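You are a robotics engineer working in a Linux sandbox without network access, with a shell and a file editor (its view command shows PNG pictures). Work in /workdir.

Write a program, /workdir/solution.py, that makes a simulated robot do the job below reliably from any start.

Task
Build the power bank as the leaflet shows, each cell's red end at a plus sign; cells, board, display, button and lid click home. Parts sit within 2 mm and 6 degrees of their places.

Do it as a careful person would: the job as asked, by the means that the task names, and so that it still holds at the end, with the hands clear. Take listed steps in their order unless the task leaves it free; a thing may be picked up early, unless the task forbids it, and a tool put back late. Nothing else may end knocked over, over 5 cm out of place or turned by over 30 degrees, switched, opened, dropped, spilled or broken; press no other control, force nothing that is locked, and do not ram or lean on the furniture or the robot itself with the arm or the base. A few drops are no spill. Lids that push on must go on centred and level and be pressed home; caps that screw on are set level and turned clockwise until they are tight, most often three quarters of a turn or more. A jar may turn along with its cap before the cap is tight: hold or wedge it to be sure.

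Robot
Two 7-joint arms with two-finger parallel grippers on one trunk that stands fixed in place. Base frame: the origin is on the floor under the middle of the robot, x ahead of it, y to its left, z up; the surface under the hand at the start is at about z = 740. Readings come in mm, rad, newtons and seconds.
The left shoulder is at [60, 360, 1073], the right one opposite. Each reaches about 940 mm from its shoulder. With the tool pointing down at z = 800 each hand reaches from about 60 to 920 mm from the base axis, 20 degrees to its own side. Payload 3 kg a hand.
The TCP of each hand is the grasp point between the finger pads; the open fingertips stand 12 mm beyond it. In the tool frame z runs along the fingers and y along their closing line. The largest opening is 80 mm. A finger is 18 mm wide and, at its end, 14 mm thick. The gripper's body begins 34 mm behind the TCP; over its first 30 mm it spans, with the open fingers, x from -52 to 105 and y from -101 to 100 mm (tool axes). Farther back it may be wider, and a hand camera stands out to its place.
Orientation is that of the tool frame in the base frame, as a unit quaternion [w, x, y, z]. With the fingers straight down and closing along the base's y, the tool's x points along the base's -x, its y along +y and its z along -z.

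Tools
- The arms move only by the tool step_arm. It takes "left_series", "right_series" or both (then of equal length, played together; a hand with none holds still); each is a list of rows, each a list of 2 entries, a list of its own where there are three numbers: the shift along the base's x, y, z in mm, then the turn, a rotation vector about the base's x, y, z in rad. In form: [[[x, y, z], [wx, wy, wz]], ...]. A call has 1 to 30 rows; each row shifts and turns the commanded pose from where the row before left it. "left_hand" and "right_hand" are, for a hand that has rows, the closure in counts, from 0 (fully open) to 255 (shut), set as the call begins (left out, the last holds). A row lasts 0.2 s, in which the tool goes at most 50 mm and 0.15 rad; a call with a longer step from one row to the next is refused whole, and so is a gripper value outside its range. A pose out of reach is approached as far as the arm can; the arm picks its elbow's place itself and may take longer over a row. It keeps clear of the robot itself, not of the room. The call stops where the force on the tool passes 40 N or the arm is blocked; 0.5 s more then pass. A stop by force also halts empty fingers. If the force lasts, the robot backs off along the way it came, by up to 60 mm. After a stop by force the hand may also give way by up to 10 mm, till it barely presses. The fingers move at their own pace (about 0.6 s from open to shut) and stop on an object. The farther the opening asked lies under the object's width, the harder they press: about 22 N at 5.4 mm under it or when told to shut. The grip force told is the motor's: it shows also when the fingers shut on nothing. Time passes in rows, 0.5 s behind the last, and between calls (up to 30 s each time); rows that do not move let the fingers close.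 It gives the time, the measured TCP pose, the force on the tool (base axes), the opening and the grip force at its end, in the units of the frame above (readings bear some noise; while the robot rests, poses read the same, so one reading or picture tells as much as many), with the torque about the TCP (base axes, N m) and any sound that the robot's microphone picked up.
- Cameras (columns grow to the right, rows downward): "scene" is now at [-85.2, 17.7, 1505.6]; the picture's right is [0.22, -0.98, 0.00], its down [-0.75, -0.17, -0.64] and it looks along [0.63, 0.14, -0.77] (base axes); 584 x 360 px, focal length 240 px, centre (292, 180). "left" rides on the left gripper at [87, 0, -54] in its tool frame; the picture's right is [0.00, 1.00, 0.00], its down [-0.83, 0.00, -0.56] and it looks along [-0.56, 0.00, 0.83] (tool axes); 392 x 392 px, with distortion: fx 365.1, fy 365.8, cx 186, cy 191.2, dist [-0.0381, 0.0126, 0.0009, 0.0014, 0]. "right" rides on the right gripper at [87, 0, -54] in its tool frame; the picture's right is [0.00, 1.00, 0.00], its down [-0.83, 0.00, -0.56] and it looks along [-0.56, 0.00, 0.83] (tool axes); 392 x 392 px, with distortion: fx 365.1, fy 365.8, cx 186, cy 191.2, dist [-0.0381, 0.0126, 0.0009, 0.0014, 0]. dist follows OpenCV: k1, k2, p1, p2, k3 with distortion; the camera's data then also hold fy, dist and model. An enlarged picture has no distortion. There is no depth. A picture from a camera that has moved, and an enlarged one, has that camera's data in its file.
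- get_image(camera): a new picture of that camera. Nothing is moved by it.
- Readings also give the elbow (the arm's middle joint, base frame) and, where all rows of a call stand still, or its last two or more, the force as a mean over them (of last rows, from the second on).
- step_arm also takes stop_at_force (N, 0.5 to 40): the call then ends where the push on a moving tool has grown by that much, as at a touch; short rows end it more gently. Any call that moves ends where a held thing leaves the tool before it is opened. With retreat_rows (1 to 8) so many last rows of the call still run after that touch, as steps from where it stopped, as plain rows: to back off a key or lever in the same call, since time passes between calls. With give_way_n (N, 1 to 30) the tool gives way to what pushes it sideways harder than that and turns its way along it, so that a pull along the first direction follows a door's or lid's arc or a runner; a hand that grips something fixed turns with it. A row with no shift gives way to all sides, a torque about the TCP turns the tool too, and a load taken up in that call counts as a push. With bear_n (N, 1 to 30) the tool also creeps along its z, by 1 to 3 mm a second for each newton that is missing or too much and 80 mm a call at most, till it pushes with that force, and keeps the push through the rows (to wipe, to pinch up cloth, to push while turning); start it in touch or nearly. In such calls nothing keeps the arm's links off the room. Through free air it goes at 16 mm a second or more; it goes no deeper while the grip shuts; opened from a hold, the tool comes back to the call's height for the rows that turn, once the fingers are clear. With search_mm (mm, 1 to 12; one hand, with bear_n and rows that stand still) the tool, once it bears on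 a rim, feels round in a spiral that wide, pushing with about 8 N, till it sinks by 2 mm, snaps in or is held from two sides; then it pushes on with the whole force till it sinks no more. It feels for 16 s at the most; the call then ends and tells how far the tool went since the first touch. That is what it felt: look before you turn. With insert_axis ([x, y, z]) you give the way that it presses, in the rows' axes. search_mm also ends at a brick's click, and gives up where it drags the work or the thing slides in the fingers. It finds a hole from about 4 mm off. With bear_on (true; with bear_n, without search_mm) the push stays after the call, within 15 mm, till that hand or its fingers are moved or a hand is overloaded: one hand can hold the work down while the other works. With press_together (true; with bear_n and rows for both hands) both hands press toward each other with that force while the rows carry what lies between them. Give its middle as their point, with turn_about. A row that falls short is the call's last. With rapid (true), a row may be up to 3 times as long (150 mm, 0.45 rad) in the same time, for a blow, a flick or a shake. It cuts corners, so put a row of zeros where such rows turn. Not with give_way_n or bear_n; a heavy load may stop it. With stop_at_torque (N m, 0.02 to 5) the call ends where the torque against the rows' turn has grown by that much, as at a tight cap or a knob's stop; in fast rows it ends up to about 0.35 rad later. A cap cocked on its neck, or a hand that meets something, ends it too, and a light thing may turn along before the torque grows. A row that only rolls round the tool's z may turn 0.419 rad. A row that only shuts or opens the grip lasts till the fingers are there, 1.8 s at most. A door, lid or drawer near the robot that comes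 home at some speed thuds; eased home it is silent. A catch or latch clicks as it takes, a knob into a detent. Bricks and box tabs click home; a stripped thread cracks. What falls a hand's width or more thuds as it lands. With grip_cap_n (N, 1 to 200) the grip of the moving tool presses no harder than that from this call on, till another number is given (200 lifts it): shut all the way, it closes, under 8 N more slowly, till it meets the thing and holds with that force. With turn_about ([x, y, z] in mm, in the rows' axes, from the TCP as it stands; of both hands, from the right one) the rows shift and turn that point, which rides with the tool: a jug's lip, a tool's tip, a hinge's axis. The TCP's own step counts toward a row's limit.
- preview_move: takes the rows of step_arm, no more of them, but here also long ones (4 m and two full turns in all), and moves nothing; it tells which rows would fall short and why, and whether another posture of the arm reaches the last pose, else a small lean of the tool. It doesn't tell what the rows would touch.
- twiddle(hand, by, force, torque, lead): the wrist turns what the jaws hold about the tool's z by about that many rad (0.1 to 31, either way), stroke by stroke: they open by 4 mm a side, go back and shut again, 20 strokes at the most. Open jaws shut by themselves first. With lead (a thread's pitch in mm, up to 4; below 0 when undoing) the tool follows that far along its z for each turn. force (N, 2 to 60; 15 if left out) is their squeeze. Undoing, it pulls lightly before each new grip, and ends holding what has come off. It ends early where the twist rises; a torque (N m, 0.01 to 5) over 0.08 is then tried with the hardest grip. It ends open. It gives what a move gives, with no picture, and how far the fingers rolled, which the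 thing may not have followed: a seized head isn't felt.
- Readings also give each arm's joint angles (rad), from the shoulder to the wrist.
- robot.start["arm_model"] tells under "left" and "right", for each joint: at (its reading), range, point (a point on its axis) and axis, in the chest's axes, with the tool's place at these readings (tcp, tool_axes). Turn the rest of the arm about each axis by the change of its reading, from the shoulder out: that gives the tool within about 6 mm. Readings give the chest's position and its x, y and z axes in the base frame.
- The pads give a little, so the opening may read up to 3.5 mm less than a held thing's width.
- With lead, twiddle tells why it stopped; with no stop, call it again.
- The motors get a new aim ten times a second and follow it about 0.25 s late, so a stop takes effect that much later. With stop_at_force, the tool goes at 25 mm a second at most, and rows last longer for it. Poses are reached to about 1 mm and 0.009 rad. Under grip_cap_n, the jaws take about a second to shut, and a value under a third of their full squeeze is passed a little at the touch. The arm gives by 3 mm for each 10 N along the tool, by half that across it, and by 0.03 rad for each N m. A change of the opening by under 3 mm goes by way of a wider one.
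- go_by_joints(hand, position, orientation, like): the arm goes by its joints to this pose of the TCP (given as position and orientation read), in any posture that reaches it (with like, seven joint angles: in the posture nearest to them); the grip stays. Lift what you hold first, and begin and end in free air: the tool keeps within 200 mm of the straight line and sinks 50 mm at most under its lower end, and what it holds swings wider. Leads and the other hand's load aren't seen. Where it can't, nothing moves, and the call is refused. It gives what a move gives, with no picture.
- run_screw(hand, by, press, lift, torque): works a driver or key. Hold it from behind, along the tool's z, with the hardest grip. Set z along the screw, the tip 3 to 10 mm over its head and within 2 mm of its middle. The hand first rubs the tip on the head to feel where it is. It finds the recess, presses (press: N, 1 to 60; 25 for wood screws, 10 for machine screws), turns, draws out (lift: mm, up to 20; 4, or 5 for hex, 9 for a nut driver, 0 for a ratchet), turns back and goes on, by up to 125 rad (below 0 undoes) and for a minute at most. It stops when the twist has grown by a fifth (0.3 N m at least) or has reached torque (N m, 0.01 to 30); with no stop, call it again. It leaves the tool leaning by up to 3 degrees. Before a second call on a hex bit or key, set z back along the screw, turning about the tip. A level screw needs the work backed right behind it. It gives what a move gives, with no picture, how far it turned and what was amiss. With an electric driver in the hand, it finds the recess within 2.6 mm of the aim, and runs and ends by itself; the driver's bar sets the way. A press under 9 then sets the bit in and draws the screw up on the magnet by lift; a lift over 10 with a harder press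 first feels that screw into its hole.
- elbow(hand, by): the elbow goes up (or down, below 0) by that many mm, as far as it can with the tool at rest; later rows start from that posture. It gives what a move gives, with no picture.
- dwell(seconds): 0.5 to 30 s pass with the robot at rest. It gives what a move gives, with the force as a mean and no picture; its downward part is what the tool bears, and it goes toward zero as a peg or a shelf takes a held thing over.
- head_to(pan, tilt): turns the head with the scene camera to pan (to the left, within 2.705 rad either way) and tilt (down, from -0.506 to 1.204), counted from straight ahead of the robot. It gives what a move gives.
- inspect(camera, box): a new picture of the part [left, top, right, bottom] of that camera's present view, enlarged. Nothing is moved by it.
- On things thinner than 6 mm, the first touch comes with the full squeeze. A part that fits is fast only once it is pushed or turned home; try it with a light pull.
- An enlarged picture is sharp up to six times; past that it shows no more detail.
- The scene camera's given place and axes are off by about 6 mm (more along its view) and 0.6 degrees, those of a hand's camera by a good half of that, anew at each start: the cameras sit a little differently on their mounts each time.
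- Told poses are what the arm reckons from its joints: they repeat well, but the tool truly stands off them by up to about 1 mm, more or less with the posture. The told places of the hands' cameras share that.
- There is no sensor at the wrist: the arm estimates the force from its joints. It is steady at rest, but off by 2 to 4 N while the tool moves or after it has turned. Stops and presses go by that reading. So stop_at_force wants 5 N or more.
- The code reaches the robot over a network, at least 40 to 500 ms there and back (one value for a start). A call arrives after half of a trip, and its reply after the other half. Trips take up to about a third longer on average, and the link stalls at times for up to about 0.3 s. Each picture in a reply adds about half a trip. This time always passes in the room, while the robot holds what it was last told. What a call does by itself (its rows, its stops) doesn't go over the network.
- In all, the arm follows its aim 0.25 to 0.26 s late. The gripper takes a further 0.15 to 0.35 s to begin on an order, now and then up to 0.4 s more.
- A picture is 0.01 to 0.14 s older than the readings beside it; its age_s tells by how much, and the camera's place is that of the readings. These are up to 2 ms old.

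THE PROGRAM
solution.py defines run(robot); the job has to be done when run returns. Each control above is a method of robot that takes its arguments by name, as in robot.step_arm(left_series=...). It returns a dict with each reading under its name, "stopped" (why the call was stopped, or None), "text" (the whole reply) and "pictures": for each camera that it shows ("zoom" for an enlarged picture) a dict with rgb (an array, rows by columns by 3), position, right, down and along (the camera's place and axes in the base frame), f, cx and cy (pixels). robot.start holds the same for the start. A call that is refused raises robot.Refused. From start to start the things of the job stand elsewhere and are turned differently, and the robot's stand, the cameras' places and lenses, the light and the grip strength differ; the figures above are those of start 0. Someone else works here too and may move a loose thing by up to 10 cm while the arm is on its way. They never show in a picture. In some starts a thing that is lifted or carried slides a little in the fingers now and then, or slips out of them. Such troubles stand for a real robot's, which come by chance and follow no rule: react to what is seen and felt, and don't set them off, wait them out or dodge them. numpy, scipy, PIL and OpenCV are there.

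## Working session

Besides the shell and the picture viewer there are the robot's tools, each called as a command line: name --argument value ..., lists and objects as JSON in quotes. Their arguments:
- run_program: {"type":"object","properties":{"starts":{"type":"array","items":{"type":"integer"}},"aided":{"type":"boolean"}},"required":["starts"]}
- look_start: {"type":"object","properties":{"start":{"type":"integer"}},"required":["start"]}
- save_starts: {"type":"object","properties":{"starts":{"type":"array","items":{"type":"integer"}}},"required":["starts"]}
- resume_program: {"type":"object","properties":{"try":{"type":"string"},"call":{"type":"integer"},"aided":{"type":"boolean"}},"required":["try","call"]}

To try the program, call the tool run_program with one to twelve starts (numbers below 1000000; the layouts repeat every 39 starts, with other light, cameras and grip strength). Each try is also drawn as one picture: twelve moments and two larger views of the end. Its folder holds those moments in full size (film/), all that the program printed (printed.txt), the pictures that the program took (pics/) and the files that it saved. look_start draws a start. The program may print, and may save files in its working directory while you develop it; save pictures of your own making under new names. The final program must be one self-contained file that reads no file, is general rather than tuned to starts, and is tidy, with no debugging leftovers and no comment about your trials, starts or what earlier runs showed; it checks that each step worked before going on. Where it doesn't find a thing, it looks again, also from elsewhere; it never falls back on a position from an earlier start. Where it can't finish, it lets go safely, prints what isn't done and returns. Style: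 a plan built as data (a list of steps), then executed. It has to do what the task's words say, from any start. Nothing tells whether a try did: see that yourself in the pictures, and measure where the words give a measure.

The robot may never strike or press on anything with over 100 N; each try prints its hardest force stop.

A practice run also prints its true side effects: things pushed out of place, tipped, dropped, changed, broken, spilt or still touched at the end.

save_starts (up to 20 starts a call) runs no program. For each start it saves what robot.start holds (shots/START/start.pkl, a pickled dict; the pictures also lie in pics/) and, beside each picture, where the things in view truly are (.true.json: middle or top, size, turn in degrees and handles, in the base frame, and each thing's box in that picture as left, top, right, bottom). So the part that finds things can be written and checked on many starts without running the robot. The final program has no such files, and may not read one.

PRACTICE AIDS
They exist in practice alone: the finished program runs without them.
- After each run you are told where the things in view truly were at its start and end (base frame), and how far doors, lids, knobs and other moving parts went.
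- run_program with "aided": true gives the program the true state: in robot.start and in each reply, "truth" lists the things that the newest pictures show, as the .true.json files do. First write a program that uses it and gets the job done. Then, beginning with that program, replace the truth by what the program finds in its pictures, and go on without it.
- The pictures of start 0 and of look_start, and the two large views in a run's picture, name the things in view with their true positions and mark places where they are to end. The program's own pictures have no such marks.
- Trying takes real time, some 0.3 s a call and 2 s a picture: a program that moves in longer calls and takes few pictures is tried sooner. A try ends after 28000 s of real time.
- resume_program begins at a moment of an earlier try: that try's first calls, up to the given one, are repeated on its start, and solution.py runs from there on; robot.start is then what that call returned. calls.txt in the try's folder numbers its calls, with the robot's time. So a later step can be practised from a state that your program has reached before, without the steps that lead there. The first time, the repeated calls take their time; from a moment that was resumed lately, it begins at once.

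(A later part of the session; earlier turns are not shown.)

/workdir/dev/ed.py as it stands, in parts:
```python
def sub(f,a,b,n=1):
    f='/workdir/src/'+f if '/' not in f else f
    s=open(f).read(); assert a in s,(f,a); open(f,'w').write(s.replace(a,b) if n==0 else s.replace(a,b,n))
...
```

```bash
cd /workdir; grep -n "seated" src/*.py dev/debug.py dev/exp12.py; cat dev/exp12.py; cat dev/debug.py; cat src/00_head.py; cat src/30_hand.py
```

```text
src/50_scene.py:36:        self.seated = []
src/50_scene.py:46:        self.seated.append(step)
src/50_scene.py:218:        """The least height at which shut fingers pass across the case at this x, clear of all that is seated."""
dev/debug.py:27:    LOG.append(dict(pic=dict(rgb=v.rgb,f=v.f,cx=v.centre[0],cy=v.centre[1],position=v.T[:3,3],right=v.T[:3,0],down=v.T[:3,1],along=v.T[:3,2]),tool=v.tool,opening=self.opening,hand=self.name,who=sys._getframe(1).f_code.co_name,fits=[],seated=sum(1 for _ in STATE['seated']),truth=STATE.get('last')))
dev/debug.py:72:trace(Scene,'seat',lambda s,r,st: STATE['seated'].append(st.title))
dev/debug.py:90:    b=STATE['b']=Builder(Spy(robot)); STATE['seated']=[]
dev/debug.py:94:        E=np.array(STATE['elbow']); np.save('elbow.npy',E); print('seated',len(STATE['seated']),'t=%.0f'%b.hand.reading['time'],'wall-elbow %.0f'%(STATE['left']+150-E[E[:,0]>0,6].max(initial=0)),'back %.0f'%E[:,5].min())
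dev/exp12.py:29:    if a and str(a[0]).startswith('seated'): builtins.print(*a[:3],'drops:',DROPS.get('told'))
# drops over the case
_align=Builder.align; DROPS={}
def align(self,step,goal,beyond):
    if 'rng' not in DROPS:
        rng=DROPS['rng']=np.random.default_rng(int(abs(self.hand.robot.start['left_position'][0]*10+self.hand.robot.start['right_position'][1]*1000))); DROPS['steps']=[PLAN[i].title for i in rng.choice(11,3,replace=False,p=np.array([0,0,1,1,0,2,6,3,1,3,5])/22)]+['first far cell']
    rng=DROPS['rng']; h=self.hand; sc=self.scene
    if step.title in DROPS['steps']:
        DROPS['steps'].remove(step.title)
        if step.title=='first far cell':
            y=min((0,100,200),key=lambda y:sc.bench.nearest_foot(y,y,30)+abs(y-sc.case[1,3])*-0.2); x=min(sc.bench.nearest_foot(y,y,30),860)
            goals=[flat(x-75,y,749.3,yaw) for yaw in rng.uniform(50,130)+np.array([0,180])]; G=min(goals,key=lambda G:h.strain(G@inverse(self.held.inside)))
            if h.strain(G@inverse(self.held.inside))<9:
                self.put_down(G); tool=grips([(x-125,y,744)],(0,),0,(-20,))[0].G
                self.travel(shifted(tool,25*UP),opening=0); h.move(tool,stride=5,stop_at_force=7); h.slide(tool[:3,3]+[65,0,0],stride=15); h.slide(tool[:3,3]+[20,0,40]); h.play([STILL]*10)
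                h.look(); say('DROP',step.title,G[:2,3],'wall','pic',len(LOG)-1); DROPS.setdefault('told',[]).append('wall')
                self.scene.upset.add(CELL); self.overlook(G[:3,3]+[50,0,0]); raise Mishap('DROP')
            return _align(self,step,goal,beyond)
        for _ in range(50):
            xy=np.array([np.clip(step.home[0]+rng.normal()*45,-88,88),rng.uniform(-24,24)]); yaw=rng.normal()*20
            G=shifted(pose(about_z(yaw)@goal[:3,:3],(*xy,0)),[0,0,0]); G=shifted(G,(36-step.kind.corners(G)[:,2].min())*UP)
            if h.strain(sc.case@G@inverse(self.held.inside))<9 and abs(xy[0]-step.home[0])<80: break
        self.carry(sc.case@G); h.set_opening(min(self.held.grip.width+14,80)); h.play([STILL]*4)
        h.look(CASE.corners(sc.case),10); say('DROP',step.title,xy,yaw,'pic',len(LOG)-1); h.rise(30); h.set_opening(0); DROPS.setdefault('told',[]).append(step.title)
        raise Mishap('DROP')
    return _align(self,step,goal,beyond)
Builder.align=align
import builtins
def print(*a):
    if a and str(a[0]).startswith('seated'): builtins.print(*a[:3],'drops:',DROPS.get('told'))
    elif a and 'Traceback' in str(a[0]) or 'Error' in str(a[0]): builtins.print(*a)
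# ---------------------------------------------------------------- development hooks
import pickle, traceback, sys, time
LOG=[]; OUT=[]; STATE={'truth':{}}
def fmt(x):
    if isinstance(x,np.ndarray): return '['+' '.join(f'{v:.2f}' if abs(v)<100 else f'{v:.1f}' for v in x.ravel())+']'
    if isinstance(x,(float,np.floating)): return f'{x:.2f}'
    if isinstance(x,(tuple,list)): return '('+' '.join(fmt(v) for v in x)+')'
    return str(x)
def say(*a): OUT.append(' '.join(fmt(x) for x in a))
def six(T):
    R=about_z(-yaw_of(T))@T[:3,:3]; return np.r_[T[:3,3],np.degrees(rotvec(R))[:2],yaw_of(T)]
def err6(T): return np.r_[T[:3,3],np.degrees(rotvec(T))]
def name_of(shape):
    for k in KINDS:
        if k.shape is shape: return k.name
    return 'case' if len(shape.blocks)>10 else 'fingers'
_fit=fit
def fit(shape,guess,view,columns,others=()):
    f=_fit(shape,guess,view,columns,others); who=sys._getframe(1).f_code.co_name
    if who=='<genexpr>': who=sys._getframe(2).f_code.co_name
    if not hasattr(view,'idx'): view.idx=-1
    else: LOG[view.idx]['fits'].append(dict(who=who,name=name_of(shape),guess=guess,columns=columns,T=f.T,support=f.support,others=[(name_of(s),T) for s,T in others]))
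    say(f'    fit#{view.idx} {who} {name_of(shape)} s={f.support:.2f} e={f.evidence:.0f}',six(f.T),'d',np.r_[apply(f.T,shape.middle())-apply(guess,shape.middle()),angle_between(f.T,guess)]); return f
_look=Hand.look
def look(self,*a,**k):
    v=_look(self,*a,**k); v.idx=len(LOG); b=STATE['b']
    LOG.append(dict(pic=dict(rgb=v.rgb,f=v.f,cx=v.centre[0],cy=v.centre[1],position=v.T[:3,3],right=v.T[:3,0],down=v.T[:3,1],along=v.T[:3,2]),tool=v.tool,opening=self.opening,hand=self.name,who=sys._getframe(1).f_code.co_name,fits=[],seated=sum(1 for _ in STATE['seated']),truth=STATE.get('last')))
    return v
Hand.look=look
_play=Hand.play
def play(self,rows,opening=None,**o):
    r=_play(self,rows,opening,**o); t=self.reading
    extra=[l for l in t['text'].split('\n') if l and 'joints allow' not in l and not l.startswith(('left_','right_','chest','head','time','truth','hardest','stops so'))]; STATE.setdefault('elbow',[]).append((self.side,t['time'],*self.T[:3,3],*self.read('elbow'),self.read('joint angles')[2]))
    if extra or t['stopped'] or 'stop_at_force' in o: say('      play t=%.0f'%t['time'],self.T[:3,3],'aim',self.aim[:3,3],'F',self.read('contact_force'),'w',self.opening,(t['stopped'] or '')[:60],[e[:90] for e in extra])
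    return r
Hand.play=play
def trace(cls,name,show):
    f=getattr(cls,name)
    def g(self,*a,**k):
        try: r=f(self,*a,**k)
        except Mishap as m:
            if not getattr(m,'told',0): say('  !!',name,m); m.told=1
            raise
        show(self,r,*a); return r
    setattr(cls,name,g)
_do=Builder.do
def do(self,step,*a): say('=====',step.title,'t=%.0f'%self.hand.reading['time']); return _do(self,step,*a)
Builder.do=do
trace(Hand,'calibrate',lambda s,r: say('  calib',s.name,None if s.correction is None else err6(s.correction)))
trace(Builder,'survey',lambda s,r,*a: say('  survey',*[f"{k.name}:"+','.join(f'{x.support:.2f}@{x.T[0,3]:.0f}/{x.T[1,3]:.0f}' for x in v[:s.scene.loose[k]+1]) for k,v in s.scene.seen.items() if v]))
trace(Builder,'confirm',lambda s,r,k,*a: say('  confirm',k.name,r and (r.support,'rest',k.rest(r.T).degrees,k.middle(r.T),six(r.T@inverse(k.rest(r.T).T))[3:])))
trace(Builder,'pick',lambda s,r,k,P,c: say('  picked',k.name,c.hand.name,'cost',c.cost,'w',s.hand.opening,'twist',s.hand.twist(s.hand.T)))
trace(Builder,'see_held',lambda s,r,v: say('  inhand',err6(s.held.grip.G@s.held.inside)))
trace(Builder,'refasten',lambda s,r: say('  refastened'))
trace(Builder,'align',lambda s,r,st,g,b: say('  aligned',err6(inverse(s.scene.case@g)@s.hand.T@s.held.inside)))
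trace(Builder,'lower',lambda s,r,g: say('  lowered',err6(inverse(g)@s.hand.T@s.held.inside)))
trace(Scene,'release_height',lambda s,r,*a: say('  release at',r))
trace(Builder,'offset_of',lambda s,r,*a: say('  offset',r,s.hand.heard))
trace(Builder,'press',lambda s,r,*a: say('  pressed',a[1],s.hand.heard))
trace(Builder,'shift',lambda s,r,k,P,c: say('  shifted',k.name,c.cost,c.goal is not None and (c.goal[:3,3],'rest',k.rest(c.goal).degrees,'leans',[np.degrees(np.arccos(np.clip(-(T@c.grip.G)[2,2],-1,1))) for T in (P,c.goal)])))
trace(Builder,'pull',lambda s,r,k,P,c: say('  pulled',k.name,c.cost,six(c.goal)))
trace(Builder,'brush',lambda s,r,p: say('  shifted by brush',p))
trace(Builder,'move_case_off',lambda s,r,p: say('  shifted case off',p))
trace(Builder,'finish',lambda *a: 0)
trace(Builder,'carry',lambda *a: 0)
trace(Builder,'place',lambda *a: 0)
trace(Builder,'lies_in_place',lambda s,r,*a: r and say('  lies in place'))
trace(Builder,'locate',lambda *a: 0)
trace(Builder,'travel',lambda *a: 0)
trace(Builder,'settle_case',lambda s,r: say('  case at',six(s.scene.case)))
trace(Builder,'set_in',lambda *a: 0)
trace(Scene,'seat',lambda s,r,st: STATE['seated'].append(st.title))
_survey=Builder.survey
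def survey(self,*a):
    _survey(self,*a); sc=self.scene
    if 'bench' not in STATE: STATE['bench']=1; STATE['left']=sc.bench.left; pickle.dump((sc.bench.__dict__,{k.name:[(x.T,x.support) for x in v] for k,v in sc.seen.items()}),open('bench.pkl','wb'))
Builder.survey=survey
class Spy:
    def __init__(s,r): s.r=r
    def __getattr__(s,n):
        f=getattr(s.r,n)
        if not callable(f) or n=='Refused': return f
        def g(**k):
            r=f(**k)
            if isinstance(r,dict) and r.get('truth'): STATE['last']=r['truth']
            return r
        return g
def run(robot):
    for n in ('left','right'): robot.start.setdefault('pictures',{}).setdefault(n,dict(rgb=np.zeros((392,392,3)),f=365,cx=190,cy=190))
    b=STATE['b']=Builder(Spy(robot)); STATE['seated']=[]
    try: b.build()
    except Exception: say(traceback.format_exc()); print(traceback.format_exc()[-600:])
    finally:
        E=np.array(STATE['elbow']); np.save('elbow.npy',E); print('seated',len(STATE['seated']),'t=%.0f'%b.hand.reading['time'],'wall-elbow %.0f'%(STATE['left']+150-E[E[:,0]>0,6].max(initial=0)),'back %.0f'%E[:,5].min())
        pickle.dump(LOG,open('log.pkl','wb')); open('trace.txt','w').write('\n'.join(OUT))
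"""Builds the power bank of the leaflet: finds each part, carries it over the case, seats it and checks it."""

import re
from collections import Counter
from contextlib import suppress
from copy import deepcopy
from itertools import cycle, product, takewhile
from typing import NamedTuple

import cv2
import numpy as np
from scipy import ndimage
from scipy.spatial.transform import Rotation
# ---------------------------------------------------------------- the hands

FINGERS_DOWN = np.diag([-1.0, 1.0, -1.0])
CAMERA_MOUNT = pose(np.array([[0, -0.82687, -0.56239], [1, 0, 0], [0, -0.56239, 0.82687]]), (86.5, 0, -53.1))
FINGERTIP = 12.0
WIDEST = 80.0
STILL = [[0.0, 0.0, 0.0], [0.0, 0.0, 0.0]]

FINGER_POINTS = np.r_[lattice([(-8.5, 8.5), (0, 14.3), (12, 12)], 2.5),
                      [(k * 9, y, z) for k, y, z in product(SIDES, np.linspace(0, 14.3, 7), (8, 2, -5))],
                      lattice([(-11, 11), (22, 22), (-30, -5.5)], 8)]
BODY_POINTS = np.r_[lattice([(-20, 20), (-101, 101), (-34, -34)], 13), lattice([(-20, 20), (-101, 101), (-100, -100)], 50),
                    lattice([(-52, -52), (-17, 17), (-84, -43)], 20), lattice([(-44, 44), (-44, 44), (-200, -105)], 90),
                    [(x, y, z) for x, z in ((94, -48), (111, -72), (92, -85), (75, -61)) for y in (-21, 0, 21)]]


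def gripper_points(opening):
    """Points on the outside of the gripper, in the tool frame."""
    finger = FINGER_POINTS + [0, opening / 2, 0]
    return np.r_[finger, finger * [1, -1, 1], BODY_POINTS]


def tool_pose(p, heading, lean=(0, 0, 0)):
    """The tool at p, fingers down; at heading 0 its camera is on the robot's side."""
    return pose(turn(lean) @ about_z(heading) @ FINGERS_DOWN, p)


def heading_and_lean(T):
    axis = np.cross(-UP, T[:3, 2])
    lean = unit(axis) * np.arctan2(np.linalg.norm(axis), -T[2, 2])
    return yaw_of(turn(-lean) @ T[:3, :3] @ FINGERS_DOWN), lean


class Hand:
    """One arm with its gripper and camera. Poses are in the frame in which its camera is told."""

    NEAREST, REACH, MOST_TWIST = 300.0, 795.0, 158.0

    def __init__(self, robot, name, heard):
        self.robot, self.name, self.heard = robot, name, heard
        self.side = 1 if name == "left" else -1
        self.shoulder = np.array([60.0, 360.0 * self.side, 1073.0])
        self.parking = np.array([640.0, 370.0 * self.side, 1220.0])
        self.reading = robot.start
        self.lens = robot.start["pictures"][name]
        self.offset = np.zeros(3)
        self.correction = None
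        self.aim = self.T

    def read(self, what):
        return np.array(self.reading[f"{self.name}_{what}"], float)

    @property
    def T(self):
        w, x, y, z = self.read("orientation")
        return pose(Rotation.from_quat([x, y, z, w]).as_matrix(), self.read("position") + self.offset)

    @property
    def opening(self):
        return float(self.read("gripper_width"))

    def bearing(self, p):
        return np.degrees(np.arctan2(p[1] - self.shoulder[1], p[0] - self.shoulder[0]))

    def span(self, p):
        return np.linalg.norm(p[:2] - self.shoulder[:2])

    def twist(self, T):
        """Degrees that the wrist is turned from the middle of its range at this pose."""
        return wrap(heading_and_lean(T)[0] - self.bearing(T[:3, 3]) + 45 * self.side)

    def strain(self, T):
        """How near this pose comes to the ends of the arm's reach, twist and lean; infinite beyond them."""
        span, ahead = self.span(T[:3, 3]), unit(T[:2, 3] - self.shoulder[:2])
        outward, sideways = T[:2, 2] @ ahead, T[:2, 2] @ [-ahead[1], ahead[0]]
        farthest, nearest = self.REACH + min(outward * 140, outward * 255), max(self.NEAREST + outward * 210, 90 + outward * 845)
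        spare = min(farthest - span, span - nearest)
        twist, lean = abs(self.twist(T)) / self.MOST_TWIST, np.arccos(np.clip(-T[2, 2], -1, 1))
        return np.exp(-spare / 15) + twist ** 4 + 1.5 * lean + 20 * sideways ** 4 if spare > 0 and twist < 1 and lean < 0.92 else np.inf

    def play(self, rows, opening=None, **options):
        """Plays rows and returns whether they ran to their end."""
        if opening is not None:
            options[f"{self.name}_hand"] = int(np.clip(round(255 * (1 - opening / WIDEST)), 0, 255))
        for start in range(0, len(rows), 30):
            self.reading = self.robot.step_arm(**{f"{self.name}_series": rows[start:start + 30]}, **options)
            self.heard.update(re.findall(r"\b(?:snap|pop)\b", self.reading["text"]))
            if self.reading["stopped"]:
                self.aim = self.T
                return False
        return True

    def rows_to(self, goal, start, stride, swing=7.0):
        """Rows along a straight line, the wrist turning the way that keeps it within its range."""
        (heading, lean), (goal_heading, goal_lean) = heading_and_lean(start), heading_and_lean(goal)
        roll = self.twist(goal) - self.twist(start) + self.bearing(goal[:3, 3]) - self.bearing(start[:3, 3])
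        way = goal[:3, 3] - start[:3, 3]
        arc = abs(roll) + np.degrees(np.linalg.norm(goal_lean - lean))
        count = int(max(np.linalg.norm(way) / stride, arc / swing)) + 1
        weights = np.r_[0.5, np.ones(count - 1), 0.5] if count > 2 else np.ones(count)
        shares = np.r_[0, np.cumsum(weights)] / weights.sum()
        stops = [tool_pose(start[:3, 3] + s * way, heading + s * roll, lean + s * (goal_lean - lean)) for s in shares]
        return [[(b[:3, 3] - a[:3, 3]).tolist(), rotvec(b[:3, :3] @ a[:3, :3].T).tolist()] for a, b in zip(stops, stops[1:])]

    def move(self, *goals, stride=40.0, rest=4, **options):
        """Goes through these poses and returns whether nothing stopped the arm."""
        rows = []
        for goal in goals:
            rows, self.aim = rows + self.rows_to(goal, self.aim, stride), goal
        if not self.play(rows + [STILL] * rest, **options):
            return False
        if rest >= 4 and "stop_at_force" not in options:
            miss = self.T[:3, 3] - self.aim[:3, 3]
            far = np.linalg.norm(miss) > 4 or angle_between(self.T, self.aim) > 2
            self.aim = self.T if far else shifted(self.aim, 0.3 * miss)
        return True

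    def slide(self, to, **options):
        """Moves the TCP to this point and leaves the tool turned as it is."""
        return self.move(pose(self.aim[:3, :3], to), **options)

    def rise(self, by, **options):
        return self.slide(self.aim[:3, 3] + by * UP, **{"stride": 12.0, **options})

    def tuck_elbow(self):
        """The elbow wanders aside as the wrist turns. High over the table, this brings it back with the tool at rest."""
        angles, position = self.read("joint angles"), self.read("position")
        if abs(angles[2]) > 0.2 and position[2] > TABLE + 110:
            like = angles + angles[2] * np.array([1, 0, -1, 0, 0.6, 0, 0])
            with suppress(self.robot.Refused):
                self.reading = self.robot.go_by_joints(hand=self.name, position=position.tolist(),
                                                       orientation=self.read("orientation").tolist(), like=like.tolist())
                self.aim = self.T

    def set_opening(self, opening):
        self.play([STILL] * 5, opening=opening)

    def look(self, points=None, border=0.0):
        """A picture from the hand's camera, enlarged to these points and a border in mm around them."""
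        correction = np.eye(4) if self.correction is None else self.correction
        height, width = self.lens["rgb"].shape[:2]
        box = np.array([0, 0, width, height])
        if points is not None:
            q = apply(inverse(self.T @ CAMERA_MOUNT @ correction), points)
            q[:, 2] = np.maximum(q[:, 2], 30)
            pixels = np.array([self.lens["cx"], self.lens["cy"]]) + self.lens["f"] * q[:, :2] / q[:, 2:]
            pad = border * self.lens["f"] / q[:, 2:]
            low, high = np.maximum((pixels - pad).min(0), 0), np.minimum((pixels + pad).max(0), box[2:])
            side = np.clip((high - low).max(), width / 6, min(width, height))
            corner = np.clip((low + high - side) / 2, 0, box[2:] - side)
            box = np.r_[corner, corner + side]
        picture = self.robot.inspect(camera=self.name, box=[int(round(v)) for v in box])["pictures"]["zoom"]
        view = View(picture, correction)
        view.tool = view.told @ inverse(CAMERA_MOUNT)
        view.hiders = [(finger_shape(self.opening), view.tool)]
        change = view.tool[:3, 3] - self.T[:3, 3]
        self.offset, self.aim = self.offset + change, shifted(self.aim, change)
        return view

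    def calibrate(self):
        """Finds how the camera truly sits on its mount, from where it sees the fingers."""
        self.set_opening(30)
        view = self.look(apply(self.T, [(9, -30, -6), (9, 30, 12)]), 8)
        fingers, view.hiders = finger_shape(self.opening), []
        found = fit(fingers, view.tool, view, doubt(3.5, (0, 0, 0.3), view.tool))
        found = fit(fingers, found.T, view, doubt(0.7, (0, 0, 0.3), view.tool))
        if found.support > 0.5:
            self.correction = inverse(view.told) @ view.tool @ inverse(found.T) @ view.T
        self.set_opening(WIDEST)
```

```bash
cd /workdir; cat src/40_plan.py; cat dev/ed.py
```

```text
# ---------------------------------------------------------------- the parts, and the plan

ACROSS, ALONG, ROUND = (0, 180), (90, 270), range(0, 360, 30)
LEANS = (-28, -20, -10, 0, 10, 20, 28)


class Grip(NamedTuple):
    G: np.ndarray           # the tool's pose in the part's frame
    width: float
    cost: float


def grips(points, headings, width, leans=(0,), cost=0.0, lying=np.eye(4)):
    """Grips on a part that lies so, with the fingers' lowest edge at these points and the tool leaning about its closing line."""
    found = []
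    for point, heading, lean in product(points, headings, np.radians(leans)):
        R = about_z(heading) @ FINGERS_DOWN @ turn([0, lean, 0])
        pad = np.add(point, (4 * np.cos(lean) + 8.5 * abs(np.sin(lean))) * UP)
        found.append(Grip(inverse(lying) @ pose(R, pad - 8 * R[:, 2]), width, cost))
    return found


class Rest:
    """A way for a part to lie, upright or toppled about its y: its looks, and the grips that move it or tip it back."""

    def __init__(self, shape, degrees, moving=()):
        self.degrees, self.T = degrees, shape.lying(degrees)
        self.pattern = Pattern(shape, self.T)
        self.extent = deep, wide, high = np.ptp(apply(self.T, shape.corners()), axis=0)
        self.moving, self.hooks = moving, []
        for heading, lean in product(range(0, 360, 90), (0, -15, -28)):
            behind = about_z(heading)[:, 0]
            gap = abs(behind) @ self.extent / 2 + 13 - 20 * np.tan(np.radians(lean))
            self.hooks += grips([gap * behind + min(3, high / 3) * UP], (heading,), 0.0, (lean,), lying=self.T)
        if degrees:
            low = max(0.6, high - 9)
            self.moving = [grip for headings, width in ((ACROSS, wide), (ALONG, deep))
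                           for grip in grips([(0, 0, low)], headings, width, LEANS, lying=self.T)]
            self.tipping = grips([(max(deep / 2 - 4.9, 0), 0, low)], (0,), wide, (15, 30, 40, 50), lying=self.T)
            topples_at = np.degrees(np.arctan2(high, deep))
            self.tipped = [(shape.lying(degrees - 90 + share * topples_at), 6 * share) for share in (0, 0.2, 0.4, 0.55)]

    def under(self, T):
        """The place and yaw on the table of a part that lies so at this pose."""
        frame = T @ inverse(self.T)
        return np.array([*frame[:2, 3], TABLE, yaw_of(frame)])


class Kind:
    """A kind of part: its shape, the turns that leave it alike, the grips that set it in, and the ways it can lie."""

    def __init__(self, name, shape, turns, setting, moving, topples=(), round_about=None):
        self.name, self.shape, self.setting, self.round_about = name, shape, setting, round_about
        self.turns = [flat(0, 0, 0, degrees) for degrees in turns]
        self.rests = [Rest(shape, 0, [*setting, *moving]), *(Rest(shape, degrees) for degrees in topples)]
        self.size = self.rests[0].pattern.size

    def middle(self, T):
        return apply(T, self.shape.middle())

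    def corners(self, T):
        return apply(T, self.shape.corners())

    def rest(self, T):
        return max(self.rests, key=lambda rest: T[2, :3] @ rest.T[2, :3])

    def overlap(self, A, B):
        return np.linalg.norm(self.middle(A) - self.middle(B)) < np.clip(0.25 * self.size, 16, 40)

    def tidy(self, T):
        """The same place, a round cell rolled so that its y is level."""
        if self.round_about != 0:
            return T
        across = unit(np.cross(UP, T[:3, 0]))
        return pose(np.c_[T[:3, 0], across, np.cross(T[:3, 0], across)], T[:3, 3])

    def degrees_between(self, A, B):
        """How far two poses of this part are turned apart, of all turns that show."""
        if self.round_about is None:
            return min(angle_between(A, B @ turned) for turned in self.turns)
        return np.degrees(np.arccos(np.clip(A[:3, self.round_about] @ B[:3, self.round_about], -1, 1)))

    def base(self, T):
        """The height of what a part at this pose lies on."""
        return self.middle(T)[2] - self.rest(T).extent[2] / 2

    def laid(self, T, eye, rest, level, yaw=0.0):
        """The pose in this rest and on this level that lies on the same line of sight."""
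        middle, half = self.middle(T), rest.extent[2] / 2
        centre = middle + (eye - middle) * (level + half - middle[2]) / (eye - middle)[2]
        return flat(*centre[:2], level, self.rest(T).under(T)[3] + yaw) @ rest.T

    def ways_to_lie(self, T, eye):
        """Poses in all its rests that look much like this one from the eye."""
        return [self.laid(T, eye, rest, self.base(T), yaw) for rest in self.rests
                for yaw in range(0, 360, 30 if self.round_about == 2 and rest.degrees == 90 else 90 if self.size < 30 else 180)]

    def ways_to_lean(self, T):
        """This pose tipped to all sides, as when a part leans on another."""
        return [nudged(T, np.r_[0, 0, 0, 0.5 * about_z(side)[:, 0]], self.middle(T)) for side in range(0, 360, 60)]

    def grounded(self, T, eye):
        """One picture tells little of depth: a part that seems sunk into the table, or toppled and just over it, lies on it."""
        rest = self.rest(T)
        lies_on_table = self.base(T) < TABLE + (6 if rest.degrees else 0) and T[2, :3] @ rest.T[2, :3] > 0.98
        return self.laid(T, eye, rest, TABLE) if lies_on_table else T


def plate(name, shape, topples):
    return Kind(name, shape, (0, 180), grips([(0, 0, 10.5)], ACROSS, 40.6),
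                grips([(0, 0, 10.5)], ACROSS, 40.6, LEANS) + grips([(0, 0, 10.5)], ALONG, 4.4, LEANS, 1), topples)


CASE = Kind("case", case_shape(), (0,), [], grips([(x, 0, 2.0) for x in (-15, -45, 30)], ACROSS, 48.6, LEANS)
            + grips([(x, k * CHANNEL, 7.5) for x in (54.8, -84) for k in SIDES], ALONG, 2.0, LEANS, 4))
BRIDGE = plate("contact bridge", bridge_shape(), (90,))
TORCH = plate("torch plate", torch_shape(), (90,))
PORT = plate("port plate", port_shape(), (90, 180))
CELL = Kind("cell", cell_shape(), (0,), grips([(0, 0, 3.5)], ALONG, 65.0) + grips([(0, 0, 5.0)], ALONG, 65.0, cost=8),
            grips([(x, 0, -4.5) for x in (-20, 0, 20)], ACROSS, 18.3, LEANS, 0.5) + grips([(0, 0, -1.0)], ALONG, 65.0, LEANS), round_about=0)
BOARD = Kind("charging board", board_shape(), (0,), grips([(-3.6, 0.5, 5.8)], ACROSS, 35.0),
             grips([(-3.6, 0.5, 3.0)], ACROSS, 35.0, LEANS) + grips([(0.4, 6, 3.0)], ALONG, 25.0, LEANS, 0.5))
DISPLAY = Kind("display", display_shape(), (0, 180), grips([(0, 0, 2.0)], ACROSS, 21.0) + grips([(0, 0, 3.0)], ACROSS, 21.0, cost=8),
               grips([(0, 0, 1.5)], ACROSS, 21.0, LEANS) + grips([(0, 0, 1.5)], ALONG, 13.9, LEANS, 0.5), (90, 180))
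BUTTON = Kind("button", button_shape(), range(0, 360, 90), grips([(0, 0, 5.0)], ROUND, 10.4),
              grips([(0, 0, 3.0)], ROUND, 10.4, LEANS), (90, 180), round_about=2)
LID = Kind("lid", lid_shape(), (0,), grips([(55, 0, 5.0)], (180,), 48.3) + grips([(-55, 0, 5.0)], (0,), 48.3, cost=0.5),
           grips([(x, 0, 3.0) for x in (-55, 0, 55)], ACROSS, 48.3, LEANS, 0.5))
KINDS = (CASE, LID, CELL, PORT, BOARD, BRIDGE, TORCH, DISPLAY, BUTTON)


class Step(NamedTuple):
    title: str
    kind: Kind
    home: tuple             # the part's place in the case's frame
    rests: float            # how far over that place it comes to rest before it is pressed
    presses: list           # where on the part the shut fingers press it home
    forces: tuple           # newtons for each try at that; 0 is for creeping down only till it clicks
    clicks: bool = True
    peek: float = 0.0       # how far a long part is held aside, for the camera to see the case under it

    def homes(self):
        return [pose(p=self.home) @ turned for turned in self.kind.turns]


FIRM, LIGHT, GENTLE = (14, 25), (7,), (0, 18)
ON_CELL = [(0, 0, CELL_RADIUS)]
BOARD_EDGE = (85, 0, 12.7)
PLAN = [
    Step("contact bridge", BRIDGE, (-14.6, 0, 1.8), 0, [(0, 0, 16.15)], LIGHT, clicks=False),
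    Step("first far cell", CELL, (-49.7, CHANNEL, 10.75), 5.5, ON_CELL, FIRM),
    Step("second far cell", CELL, (-49.7, -CHANNEL, 10.75), 5.5, ON_CELL, FIRM),
    Step("first near cell", CELL, (20.7, CHANNEL, 10.75), 5.5, ON_CELL, FIRM),
    Step("second near cell", CELL, (20.7, -CHANNEL, 10.75), 5.5, ON_CELL, FIRM),
    Step("charging board", BOARD, (69.8, 0, 6.05), 1, [(SOCKET[0], 8, 11.1)], FIRM),
    Step("display", DISPLAY, (66.35, 6.0, 15.3), 1, [(0, 0, 5.0)], GENTLE),
    Step("button", BUTTON, (66.35, SWITCH[1], 15.35), 1, [(0, 0, 9.7)], GENTLE),
    Step("torch plate", TORCH, (-88, 0, 1.8), 0, [(0, 0, 18.05)], LIGHT, clicks=False),
    Step("port plate", PORT, (88, 0, 1.8), 0, [(0, 0, 18.05)], LIGHT, clicks=False),
    Step("lid", LID, (0, 0, 10.6), 0, [(0, 0, 13.5), (45, 0, 13.5), (-60, 0, 13.5)], FIRM, peek=30.0),
]
def sub(f,a,b,n=1):
    f='/workdir/src/'+f if '/' not in f else f
    s=open(f).read(); assert a in s,(f,a); open(f,'w').write(s.replace(a,b) if n==0 else s.replace(a,b,n))
def between(f,a,b,new):
    f='/workdir/src/'+f if '/' not in f else f
    s=open(f).read(); i=s.index(a); j=s.index(b,i) if b else len(s); open(f,'w').write(s[:i]+new+s[j:])
```

```bash
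cd /workdir; python - <<'P'
import sys; sys.path.insert(0,'dev')
from ed import sub
sub('50_scene.py',"        self.seated = []\n","")
sub('50_scene.py',"        self.seated.append(step)\n","")
P
dev/build.sh dev/debug.py dev/exp12.py; python -m pyflakes solution.py 2>/dev/null | head; cat dev/why.sh dev/tq.sh; cat dev/drops.py
```

```text
1992 solution.py
#!/bin/bash
# why.sh RUN from: mishaps and key events only
sed -n "/$2/,\$p" /workdir/runs/$1/trace.txt | grep "!!\|confirm.*(\|picked\|shifted\|pulled\|offset\|DROP\|lies in" | cut -c1-118 | uniq -c | cut -c6- | head -${3:-14}
#!/bin/bash
# tq.sh RUN from to: trace between two regexes with confirms, without fits
sed -n "/$2/,/$3/p" /workdir/runs/$1/trace.txt | grep -v "fit#\|release at\|force on the tool changed\|inhand\|aligned\|calib" | grep -v "play.*()$" | sed 's/survey.*\(display:[^ ]*\).*/survey \1/' | uniq -c | cut -c6-${4:-150}
import re,sys,glob
sys.path.insert(0,'/workdir/dev')
from lib import *
ims=[]
for d in sorted(glob.glob(f'/workdir/runs/{sys.argv[1]}_start*')):
    r=d.split('/')[-1]; L=load(d+'/log.pkl'); T=open(d+'/trace.txt').read()
    for m in re.finditer(r'DROP (.*?) \[.*pic (\d+)',T):
        title=m.group(1); n=len(re.findall('===== '+title,T)); print(r[9:],title,'tries',n,end='; ')
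        if n>=int(sys.argv[2]): ims.append(drawn(L[int(m.group(2))],f'{r[9:]} {title} #{m.group(2)} n{n}',False))
if ims: sheet(ims,5,size=300)
```

run_program --starts '[37,38]' --aided true

```text
start 37: the program ran to its end; ended at 1567 s after 679 calls; force stops 0; side effects: none; picture: runs/049_start37/film.png
truly, at the start (base frame, mm): power bank case middle [704.0, -48.0, 747.0], turned 179.0 degrees; contact bridge middle [769.0, -207.0, 752.0], turned -87.0 degrees; port plate middle [771.0, -249.0, 753.0], turned -87.0 degrees; torch plate middle [774.0, -291.0, 753.0], turned -87.0 degrees; round cell middle [675.0, 12.0, 749.0], turned -171.0 degrees; round cell middle [586.0, 274.0, 751.0], turned -91.0 degrees; round cell middle [665.0, 305.0, 749.0], turned 177.0 degrees; round cell middle [744.0, 261.0, 749.0], turned 133.0 degrees; charging board middle [534.0, 4.0, 758.0], turned 22.0 degrees; charge display middle [698.0, -283.0, 754.0], turned -87.0 degrees; button cap middle [630.0, -257.0, 756.0], turned -87.0 degrees; power bank lid middle [515.0, -52.0, 747.0], turned 63.0 degrees; torch lamp middle [588.0, -452.0, 754.0], turned -90.0 degrees; round loudspeaker middle [638.0, -452.0, 754.0], turned -90.0 degrees; earpiece middle [588.0, -490.0, 753.0], turned -90.0 degrees; vibration motor middle [638.0, -490.0, 754.0], turned -90.0 degrees
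truly, at the end (base frame, mm): power bank case middle [657.0, -12.0, 747.0], turned -99.0 degrees; port plate middle [772.0, -249.0, 753.0], turned -87.0 degrees; torch plate middle [774.0, -291.0, 753.0], turned -87.0 degrees; round cell middle [665.0, -34.0, 751.0], turned -99.0 degrees; round cell middle [654.0, 39.0, 751.0], turned -99.0 degrees; round cell middle [676.0, 36.0, 751.0], turned -99.0 degrees; round cell middle [643.0, -31.0, 751.0], turned -99.0 degrees; charging board middle [468.0, 23.0, 747.0], turned -3.0 degrees; charge display middle [698.0, -283.0, 754.0], turned -87.0 degrees; button cap middle [630.0, -257.0, 756.0], turned -87.0 degrees; power bank lid middle [582.0, -41.0, 753.0], turned -62.0 degrees
seated 5 t=1567 drops: ['wall']

start 38: the program ran to its end; ended at 1028 s after 457 calls; force stops 0; side effects: pressed on wallx- with the arm or base; picture: runs/049_start38/film.png
truly, at the start (base frame, mm): power bank case middle [716.0, 86.0, 747.0], turned -64.0 degrees; contact bridge middle [712.0, -158.0, 752.0], turned -67.0 degrees; port plate middle [729.0, -197.0, 753.0], turned -67.0 degrees; torch plate middle [745.0, -235.0, 753.0], turned -67.0 degrees; round cell middle [434.0, 265.0, 751.0], turned 139.0 degrees; round cell middle [522.0, 339.0, 749.0], turned 175.0 degrees; round cell middle [494.0, 135.0, 749.0], turned -46.0 degrees; round cell middle [716.0, 231.0, 749.0], turned 132.0 degrees; charging board middle [398.0, 30.0, 747.0], turned 128.0 degrees; charge display middle [672.0, -254.0, 754.0], turned -67.0 degrees; button cap middle [598.0, -253.0, 756.0], turned -67.0 degrees; power bank lid middle [542.0, -3.0, 747.0], turned 32.0 degrees; torch lamp middle [538.0, -402.0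, 754.0], turned -90.0 degrees; round loudspeaker middle [588.0, -402.0, 754.0], turned -90.0 degrees; main board middle [475.0, -440.0, 752.0], turned -90.0 degrees; earpiece middle [538.0, -440.0, 753.0], turned -90.0 degrees
truly, at the end (base frame, mm): power bank case middle [685.0, 37.0, 747.0], turned -72.0 degrees; port plate middle [729.0, -197.0, 753.0], turned -67.0 degrees; round cell middle [681.0, 87.0, 752.0], turned -72.0 degrees; round cell middle [682.0, 13.0, 751.0], turned -72.0 degrees; round cell middle [659.0, 81.0, 751.0], turned -72.0 degrees; round cell middle [703.0, 20.0, 751.0], turned -72.0 degrees; power bank lid middle [542.0, -3.0, 747.0], turned 32.0 degrees; cell board middle [560.0, 250.0, 746.0], turned -90.0 degrees
seated 9 t=1028 drops: ['wall', 'second far cell', 'button']
```

```bash
cd /workdir; dev/why.sh 049_start37 "===== charging board" 50; echo; dev/why.sh 049_start38 "DROP.button" 50; cat runs/049_start38/printed.txt | tail
```

```text
 1   confirm charging board (0.51 rest 0 [535.8 4.60 756.8] [-0.31 -0.56 22.27])
 1   picked charging board left cost 4.22 w 34.00 twist 104.66
 1   !! align the case is not where it was
 1   confirm case (0.76 rest 0 [593.3 -119.0 747.2] [0.00 0.00 -136.3])
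 1   confirm charging board (0.48 rest 0 [534.1 3.61 758.0] [-0.16 -0.36 21.31])
 1   picked charging board left cost 1.21 w 34.00 twist 104.30
 1   !! align the case is not where it was
 1   confirm case (0.80 rest 0 [593.6 -118.8 747.4] [0.86 0.24 -136.5])
 1   confirm charging board (0.51 rest 0 [534.8 4.44 757.1] [-0.45 -0.46 21.06])
 1   picked charging board left cost 1.23 w 34.00 twist 104.30
 1   !! align the case is not where it was
 1   confirm case (0.70 rest 0 [626.8 -71.09 747.4] [0.80 0.22 -147.9])
 1   picked case right cost 0.12 w 47.80 twist -40.04
 1   shifted case 0.12 ([624.0 -76.00 740.0] rest 0 leans (0.83 0.00))
 1   confirm case (0.77 rest 0 [624.4 -77.07 747.7] [1.29 0.20 -134.9])
 1   confirm charging board (0.50 rest 0 [533.1 2.22 756.8] [-0.12 -0.48 20.57])
 1   picked charging board left cost 4.24 w 33.80 twist 103.41
 1   !! align the case is not where it was
 1   confirm case (0.73 rest 0 [624.9 -76.77 747.2] [0.00 0.00 -134.9])
 1   confirm charging board (0.50 rest 0 [531.6 1.01 758.0] [-0.00 -0.22 20.57])
 1   picked charging board left cost 1.20 w 33.80 twist 103.25
 1   !! align the case is not where it was
 1   confirm case (0.77 rest 0 [625.5 -76.45 747.6] [0.77 0.26 -135.1])
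 1   confirm charging board (0.53 rest 0 [532.4 1.59 756.6] [-0.10 -0.48 20.24])
 1   picked charging board left cost 4.22 w 34.00 twist 103.70
 1   !! align the case is not where it was
 1   confirm case (0.74 rest 0 [624.0 -77.02 747.5] [0.42 0.06 -134.7])
 1   confirm charging board (0.54 rest 0 [529.6 -1.65 757.3] [-0.33 -0.28 20.99])
 1   picked charging board left cost 1.22 w 33.80 twist 104.27
 1   !! align the case is not where it was
 1   confirm case (0.79 rest 0 [625.8 -76.67 747.2] [0.98 0.24 -135.0])
 1   confirm charging board (0.52 rest 0 [529.4 0.11 756.6] [-0.37 -0.54 20.76])
 1   picked charging board left cost 4.24 w 34.00 twist 104.33
 1   !! align the case is not where it was
 1   confirm case (0.74 rest 0 [638.9 -17.00 747.9] [0.33 0.48 -141.4])
 1   picked case right cost 0.23 w 47.80 twist -37.28
 1   shifted case 0.23 ([638.0 -20.00 740.0] rest 0 leans (0.58 0.00))
 1   confirm case (0.75 rest 0 [637.9 -21.63 747.6] [0.57 -0.03 -104.5])
 1   confirm charging board (0.62 rest 0 [528.0 -0.22 759.8] [-5.85 2.92 20.84])
 1   picked charging board left cost 0.38 w 34.00 twist 104.86
 1   !! align the case is not where it was
 1   confirm case (0.70 rest 0 [657.3 -10.90 747.8] [0.39 0.60 -98.40])
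 1   confirm charging board (0.65 rest 0 [469.8 22.54 746.8] [0.16 -0.29 -2.10])
 1   picked charging board left cost 30.12 w 34.00 twist 82.85
 1   !! set_in the charging board does not go into its place
 1   confirm charging board (0.64 rest 0 [468.8 22.33 746.4] [0.00 0.00 -2.95])
 1   picked charging board right cost 33.11 w 33.80 twist 87.85
 1   !! set_in the charging board does not go into its place
 1   confirm charging board (0.61 rest 0 [467.6 21.17 746.4] [0.00 0.00 -3.56])
 1   picked charging board left cost 39.10 w 33.80 twist 82.09

 1 DROP button [12.18 12.13] 9.47 pic 76
 1   !! set_in DROP
 1   confirm button (0.98 rest 90 [744.6 49.29 745.2] [0.00 0.00 176.9])
 1   picked button left cost 9.26 w 9.60 twist 66.31
 1   shifted button 9.26 ([471.6 45.80 745.2] rest 90 leans (0.00 0.00))
 1   confirm button (0.91 rest 90 [473.0 49.25 745.2] [0.00 0.00 61.64])
 1   picked button right cost 5.04 w 9.20 twist -30.08
 1   shifted button 5.04 ([471.9 47.40 742.3] rest 0 leans (40.00 24.21))
 1   confirm button (0.97 rest 0 [471.5 46.06 744.9] [0.00 0.00 115.0])
 1   picked button right cost 0.01 w 8.80 twist -4.57
 1     fit#88 offset_of button s=0.74 e=16 [692.3 -31.65 756.0 0.28 -0.96 -71.95] d [0.23 -0.26 0.42 1.05]
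 1   offset (0.57 1.38 1.00 0.74) set()
 1     fit#89 offset_of button s=0.74 e=16 [692.7 -31.15 755.9 -0.13 -0.53 -72.03] d [0.68 -0.04 1.23 0.69]
 1   offset (0.54 -0.56 0.56 0.74) {'pop', 'snap'}
 1   confirm torch plate (0.81 rest 0 [745.8 -235.9 751.8] [0.36 0.15 -66.76])
 1   picked torch plate right cost 1.67 w 4.00 twist -31.83
 1   shifted torch plate 1.67 ([600.0 -146.0 740.0] rest 0 leans (0.39 0.00))
 1   confirm torch plate (0.73 rest 0 [601.6 -145.7 749.0] [0.00 0.00 -75.77])
 1   picked torch plate left cost 0.03 w 40.00 twist 12.62
 1     fit#100 offset_of torch plate s=0.79 e=52 [658.0 121.1 741.9 0.34 -0.13 -70.93] d [0.59 -0.41 -0.28 0.99]
 1   offset (0.26 -0.06 1.06 0.79) set()
 1   !! travel the left hand stopped on its way: stopped in row 5 (left hand): the arm was blocked (forearm on something 
 1   !! travel the left hand stopped on its way: stopped in row 1 (left hand): the arm was blocked; the commanded pose is
 1   !! travel the left hand stopped on its way: stopped in row 1 (left hand): the arm was blocked (forearm on something 
 1   !! travel the left hand falls short
 9   !! travel the left hand stopped on its way: stopped in row 2 (left hand): the arm was blocked (forearm on something 
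seated 9 t=1028 drops: ['wall', 'second far cell', 'button']
```

```bash
cd /workdir; sed -n '/===== charging board/,$p' runs/049_start37/trace.txt | head -40 | cut -c1-190; echo ....; sed -n '/===== port plate/,$p' runs/049_start38/trace.txt | head -30 | cut -c1-260
```

```text
===== charging board t=464
    fit#58 settle charging board s=0.63 e=58 [535.7 4.69 750.5 -0.24 -0.45 22.25] d [-6.85 3.80 9.05 4.28]
    fit#58 settle charging board s=0.62 e=57 [535.9 4.59 750.2 -0.31 -0.56 22.27] d [0.22 -0.09 -0.29 0.12]
    fit#58 settle charging board s=0.61 e=59 [536.8 4.27 749.2 -0.41 -1.37 22.04] d [-5.86 3.36 7.72 4.68]
    fit#58 settle charging board s=0.63 e=60 [536.2 4.46 749.9 -0.61 -0.97 22.15] d [-0.52 0.23 0.71 0.46]
  confirm charging board (0.51 rest 0 [535.8 4.60 756.8] [-0.31 -0.56 22.27])
    fit#59 pick charging board s=0.65 e=61 [535.1 4.43 751.1 0.40 -0.30 22.65] d [-0.70 -0.22 0.90 0.84]
    fit#59 pick charging board s=0.65 e=61 [535.1 4.42 751.2 0.49 -0.28 22.70] d [-0.74 -0.24 0.94 0.95]
      play t=478 [532.0 3.56 769.1] aim [531.5 3.32 769.0] F [0.70 0.20 0.60] w 47.80  ()
  picked charging board left cost 4.22 w 34.00 twist 104.66
    fit#60 see_held charging board s=0.60 e=36 [545.1 -166.2 770.7 -0.65 0.80 -136.0] d [-0.60 -0.60 0.54 0.55]
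    fit#60 see_held charging board s=0.60 e=36 [545.3 -166.1 770.8 -0.29 0.88 -135.4] d [-0.44 -0.47 0.68 0.82]
  inhand [0.00 0.00 -0.21 0.10 0.82 0.79]
    fit#60 see_case case s=0.33 e=14 [594.3 -117.7 740.3 0.11 0.22 -135.6] d [0.13 0.02 0.18 0.47]
    fit#60 see_case case s=0.33 e=7 [594.5 -117.7 740.4 0.11 0.23 -135.7] d [0.29 0.05 0.30 0.38]
  !! align the case is not where it was
      play t=501 [531.9 4.01 776.8] aim [531.3 3.35 777.1] F [0.20 -0.50 -1.80] w 34.00  ()
      play t=504 [532.0 4.01 770.2] aim [531.3 3.35 769.1] F [0.30 -0.40 0.30] w 34.00  ()
  lowered [0.99 0.37 1.09 -0.08 -0.25 -0.13]
===== charging board t=509
    fit#62 settle case s=0.74 e=579 [593.5 -119.0 739.8 0.51 0.30 -136.3] d [4.19 0.84 -3.79 0.98]
    fit#62 settle case s=0.74 e=577 [593.5 -119.0 739.8 0.56 0.31 -136.3] d [0.03 0.01 -0.04 0.06]
    fit#62 settle case s=0.74 e=578 [593.5 -119.0 739.8 0.56 0.32 -136.3] d [4.21 0.85 -3.83 1.01]
    fit#62 settle case s=0.74 e=578 [593.5 -119.0 739.8 0.56 0.32 -136.3] d [-0.00 -0.00 0.01 0.00]
    fit#62 settle case s=0.30 e=325 [593.9 -118.7 739.5 -0.36 -0.21 43.65] d [4.61 1.11 -4.11 0.90]
    fit#62 settle case s=0.29 e=300 [593.5 -118.8 740.0 -0.25 -0.13 43.60] d [-0.37 -0.13 0.48 0.16]
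    fit#62 settle case s=0.35 e=339 [593.1 -119.3 739.8 -0.02 -2.12 44.18] d [3.58 0.26 -3.80 2.13]
    fit#62 settle case s=0.34 e=334 [593.0 -119.2 740.0 0.06 -1.99 44.16] d [-0.04 0.06 0.21 0.15]
  confirm case (0.76 rest 0 [593.3 -119.0 747.2] [0.00 0.00 -136.3])
  case at [593.3 -119.0 740.0 0.00 0.00 -136.3]
    fit#64 settle charging board s=0.61 e=66 [534.1 3.61 751.4 -0.14 -0.30 21.34] d [-7.69 -3.81 9.49 1.14]
    fit#64 settle charging board s=0.61 e=68 [534.1 3.61 751.4 -0.16 -0.36 21.31] d [-0.00 -0.00 0.01 0.06]
    fit#64 settle charging board s=0.62 e=69 [534.3 3.67 751.3 -0.18 -0.52 21.29] d [-7.57 -3.76 9.33 1.26]
    fit#64 settle charging board s=0.61 e=68 [534.2 3.63 751.4 -0.20 -0.49 21.28] d [-0.08 -0.04 0.11 0.03]
    fit#64 settle charging board s=0.62 e=69 [534.3 3.67 751.3 -0.18 -0.52 21.29] d [-7.58 -3.76 9.34 1.26]
    fit#64 settle charging board s=0.62 e=69 [534.2 3.65 751.3 -0.19 -0.51 21.29] d [-0.03 -0.01 0.04 0.02]
    fit#64 settle charging board s=0.38 e=-1 [542.2 7.18 740.7 4.64 -6.52 25.07] d [-0.02 -1.04 -1.34 22.34]
    fit#64 settle charging board s=0.44 e=44 [538.8 5.91 745.2 1.33 -2.12 22.66] d [-3.14 -0.71 4.55 6.12]
    fit#64 settle charging board s=0.36 e=-16 [545.6 7.45 733.5 2.51 4.26 22.13] d [4.40 -0.05 -8.51 24.13]
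    fit#64 settle charging board s=0.44 e=46 [539.0 6.00 744.9 1.46 -2.36 22.42] d [-7.40 -1.63 11.43 6.72]
....
===== port plate t=967
    fit#102 settle port plate s=0.35 e=2 [738.0 -191.6 733.8 -0.01 0.05 101.2] d [2.08 1.79 -6.28 1.54]
    fit#102 settle port plate s=0.38 e=3 [738.5 -191.5 733.2 -0.02 0.01 101.1] d [0.44 0.12 -0.56 0.14]
    fit#102 settle port plate s=0.19 e=93 [735.8 -197.9 744.2 1.94 10.05 113.3] d [-0.51 -2.95 3.99 16.86]
    fit#102 settle port plate s=0.21 e=102 [735.3 -198.0 744.9 2.52 10.14 113.2] d [-0.43 -0.05 0.68 0.59]
  confirm port plate None
    fit#103 settle port plate s=0.28 e=12 [724.7 -196.9 732.2 -0.07 -0.04 -66.88] d [5.71 2.28 -8.42 14.77]
    fit#103 settle port plate s=0.28 e=12 [725.1 -196.9 731.5 -0.08 -0.04 -66.77] d [0.39 0.04 -0.67 0.11]
    fit#103 settle port plate s=0.08 e=43 [724.9 -199.1 737.6 0.64 -8.80 -66.58] d [5.28 1.38 -3.13 17.49]
    fit#103 settle port plate s=0.11 e=67 [727.7 -198.7 732.8 0.55 -9.06 -66.69] d [2.76 0.40 -4.82 0.30]
  confirm port plate None
      play t=990 [342.1 359.3 878.8] aim [342.1 359.3 878.8] F [1.70 -0.70 -0.90] w 80.00 stopped in row 5 (left hand): the arm was blocked (forearm o (the left forearm leant on something, up to 79 N stopped in row 5 (left hand): the arm was blocked (forearm o
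  !! travel the left hand stopped on its way: stopped in row 5 (left hand): the arm was blocked (forearm on something outside); the commanded pose is now the measured one
===== port plate t=992
      play t=994 [338.0 360.0 875.8] aim [338.0 360.0 875.8] F [2.80 0.40 -1.20] w 80.00 stopped in row 1 (left hand): the arm was blocked; the comma (left hand out of reach, approached as far as the arm can: row 1 (row 1: the arm would meet the left forearm l
  !! travel the left hand stopped on its way: stopped in row 1 (left hand): the arm was blocked; the commanded pose is now the measured one
===== port plate t=995
      play t=997 [336.1 359.7 875.1] aim [336.1 359.7 875.1] F [2.20 -1.30 -1.30] w 80.00 stopped in row 1 (left hand): the arm was blocked (forearm o (left hand out of reach, approached as far as the arm can: row 1 (row 1: the arm would meet the left forearm 
  !! travel the left hand stopped on its way: stopped in row 1 (left hand): the arm was blocked (forearm on something outside); the commanded pose is now the measured one
===== port plate t=997
      play t=998 [335.7 359.7 874.8] aim [315.0 109.0 880.0] F [2.50 -1.40 -0.60] w 80.00  (left hand out of reach, approached as far as the arm can: row 1 (row 1: the arm would meet the left forearm leant on something, up to 24 N)
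  !! travel the left hand falls short
===== port plate t=998
      play t=1000 [335.6 360.2 875.2] aim [335.6 360.2 875.2] F [2.20 -0.90 -0.80] w 80.00 stopped in row 2 (left hand): the arm was blocked (forearm o (the left forearm leant on something, up to 44 N stopped in row 2 (left hand): the arm was blocked (forearm 
  !! travel the left hand stopped on its way: stopped in row 2 (left hand): the arm was blocked (forearm on something outside); the commanded pose is now the measured one
===== port plate t=1002
      play t=1004 [335.2 361.7 876.5] aim [335.2 361.7 876.5] F [1.80 0.00 -1.30] w 80.00 stopped in row 2 (left hand): the arm was blocked (forearm o (the left forearm leant on something, up to 58 N stopped in row 2 (left hand): the arm was blocked (forearm o
  !! travel the left hand stopped on its way: stopped in row 2 (left hand): the arm was blocked (forearm on something outside); the commanded pose is now the measured one
===== port plate t=1006
      play t=1008 [333.5 365.0 874.6] aim [333.5 365.0 874.6] F [1.50 -1.00 -0.80] w 80.00 stopped in row 2 (left hand): the arm was blocked (forearm o (the left forearm leant on something, up to 76 N stopped in row 2 (left hand): the arm was blocked (forearm 
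```

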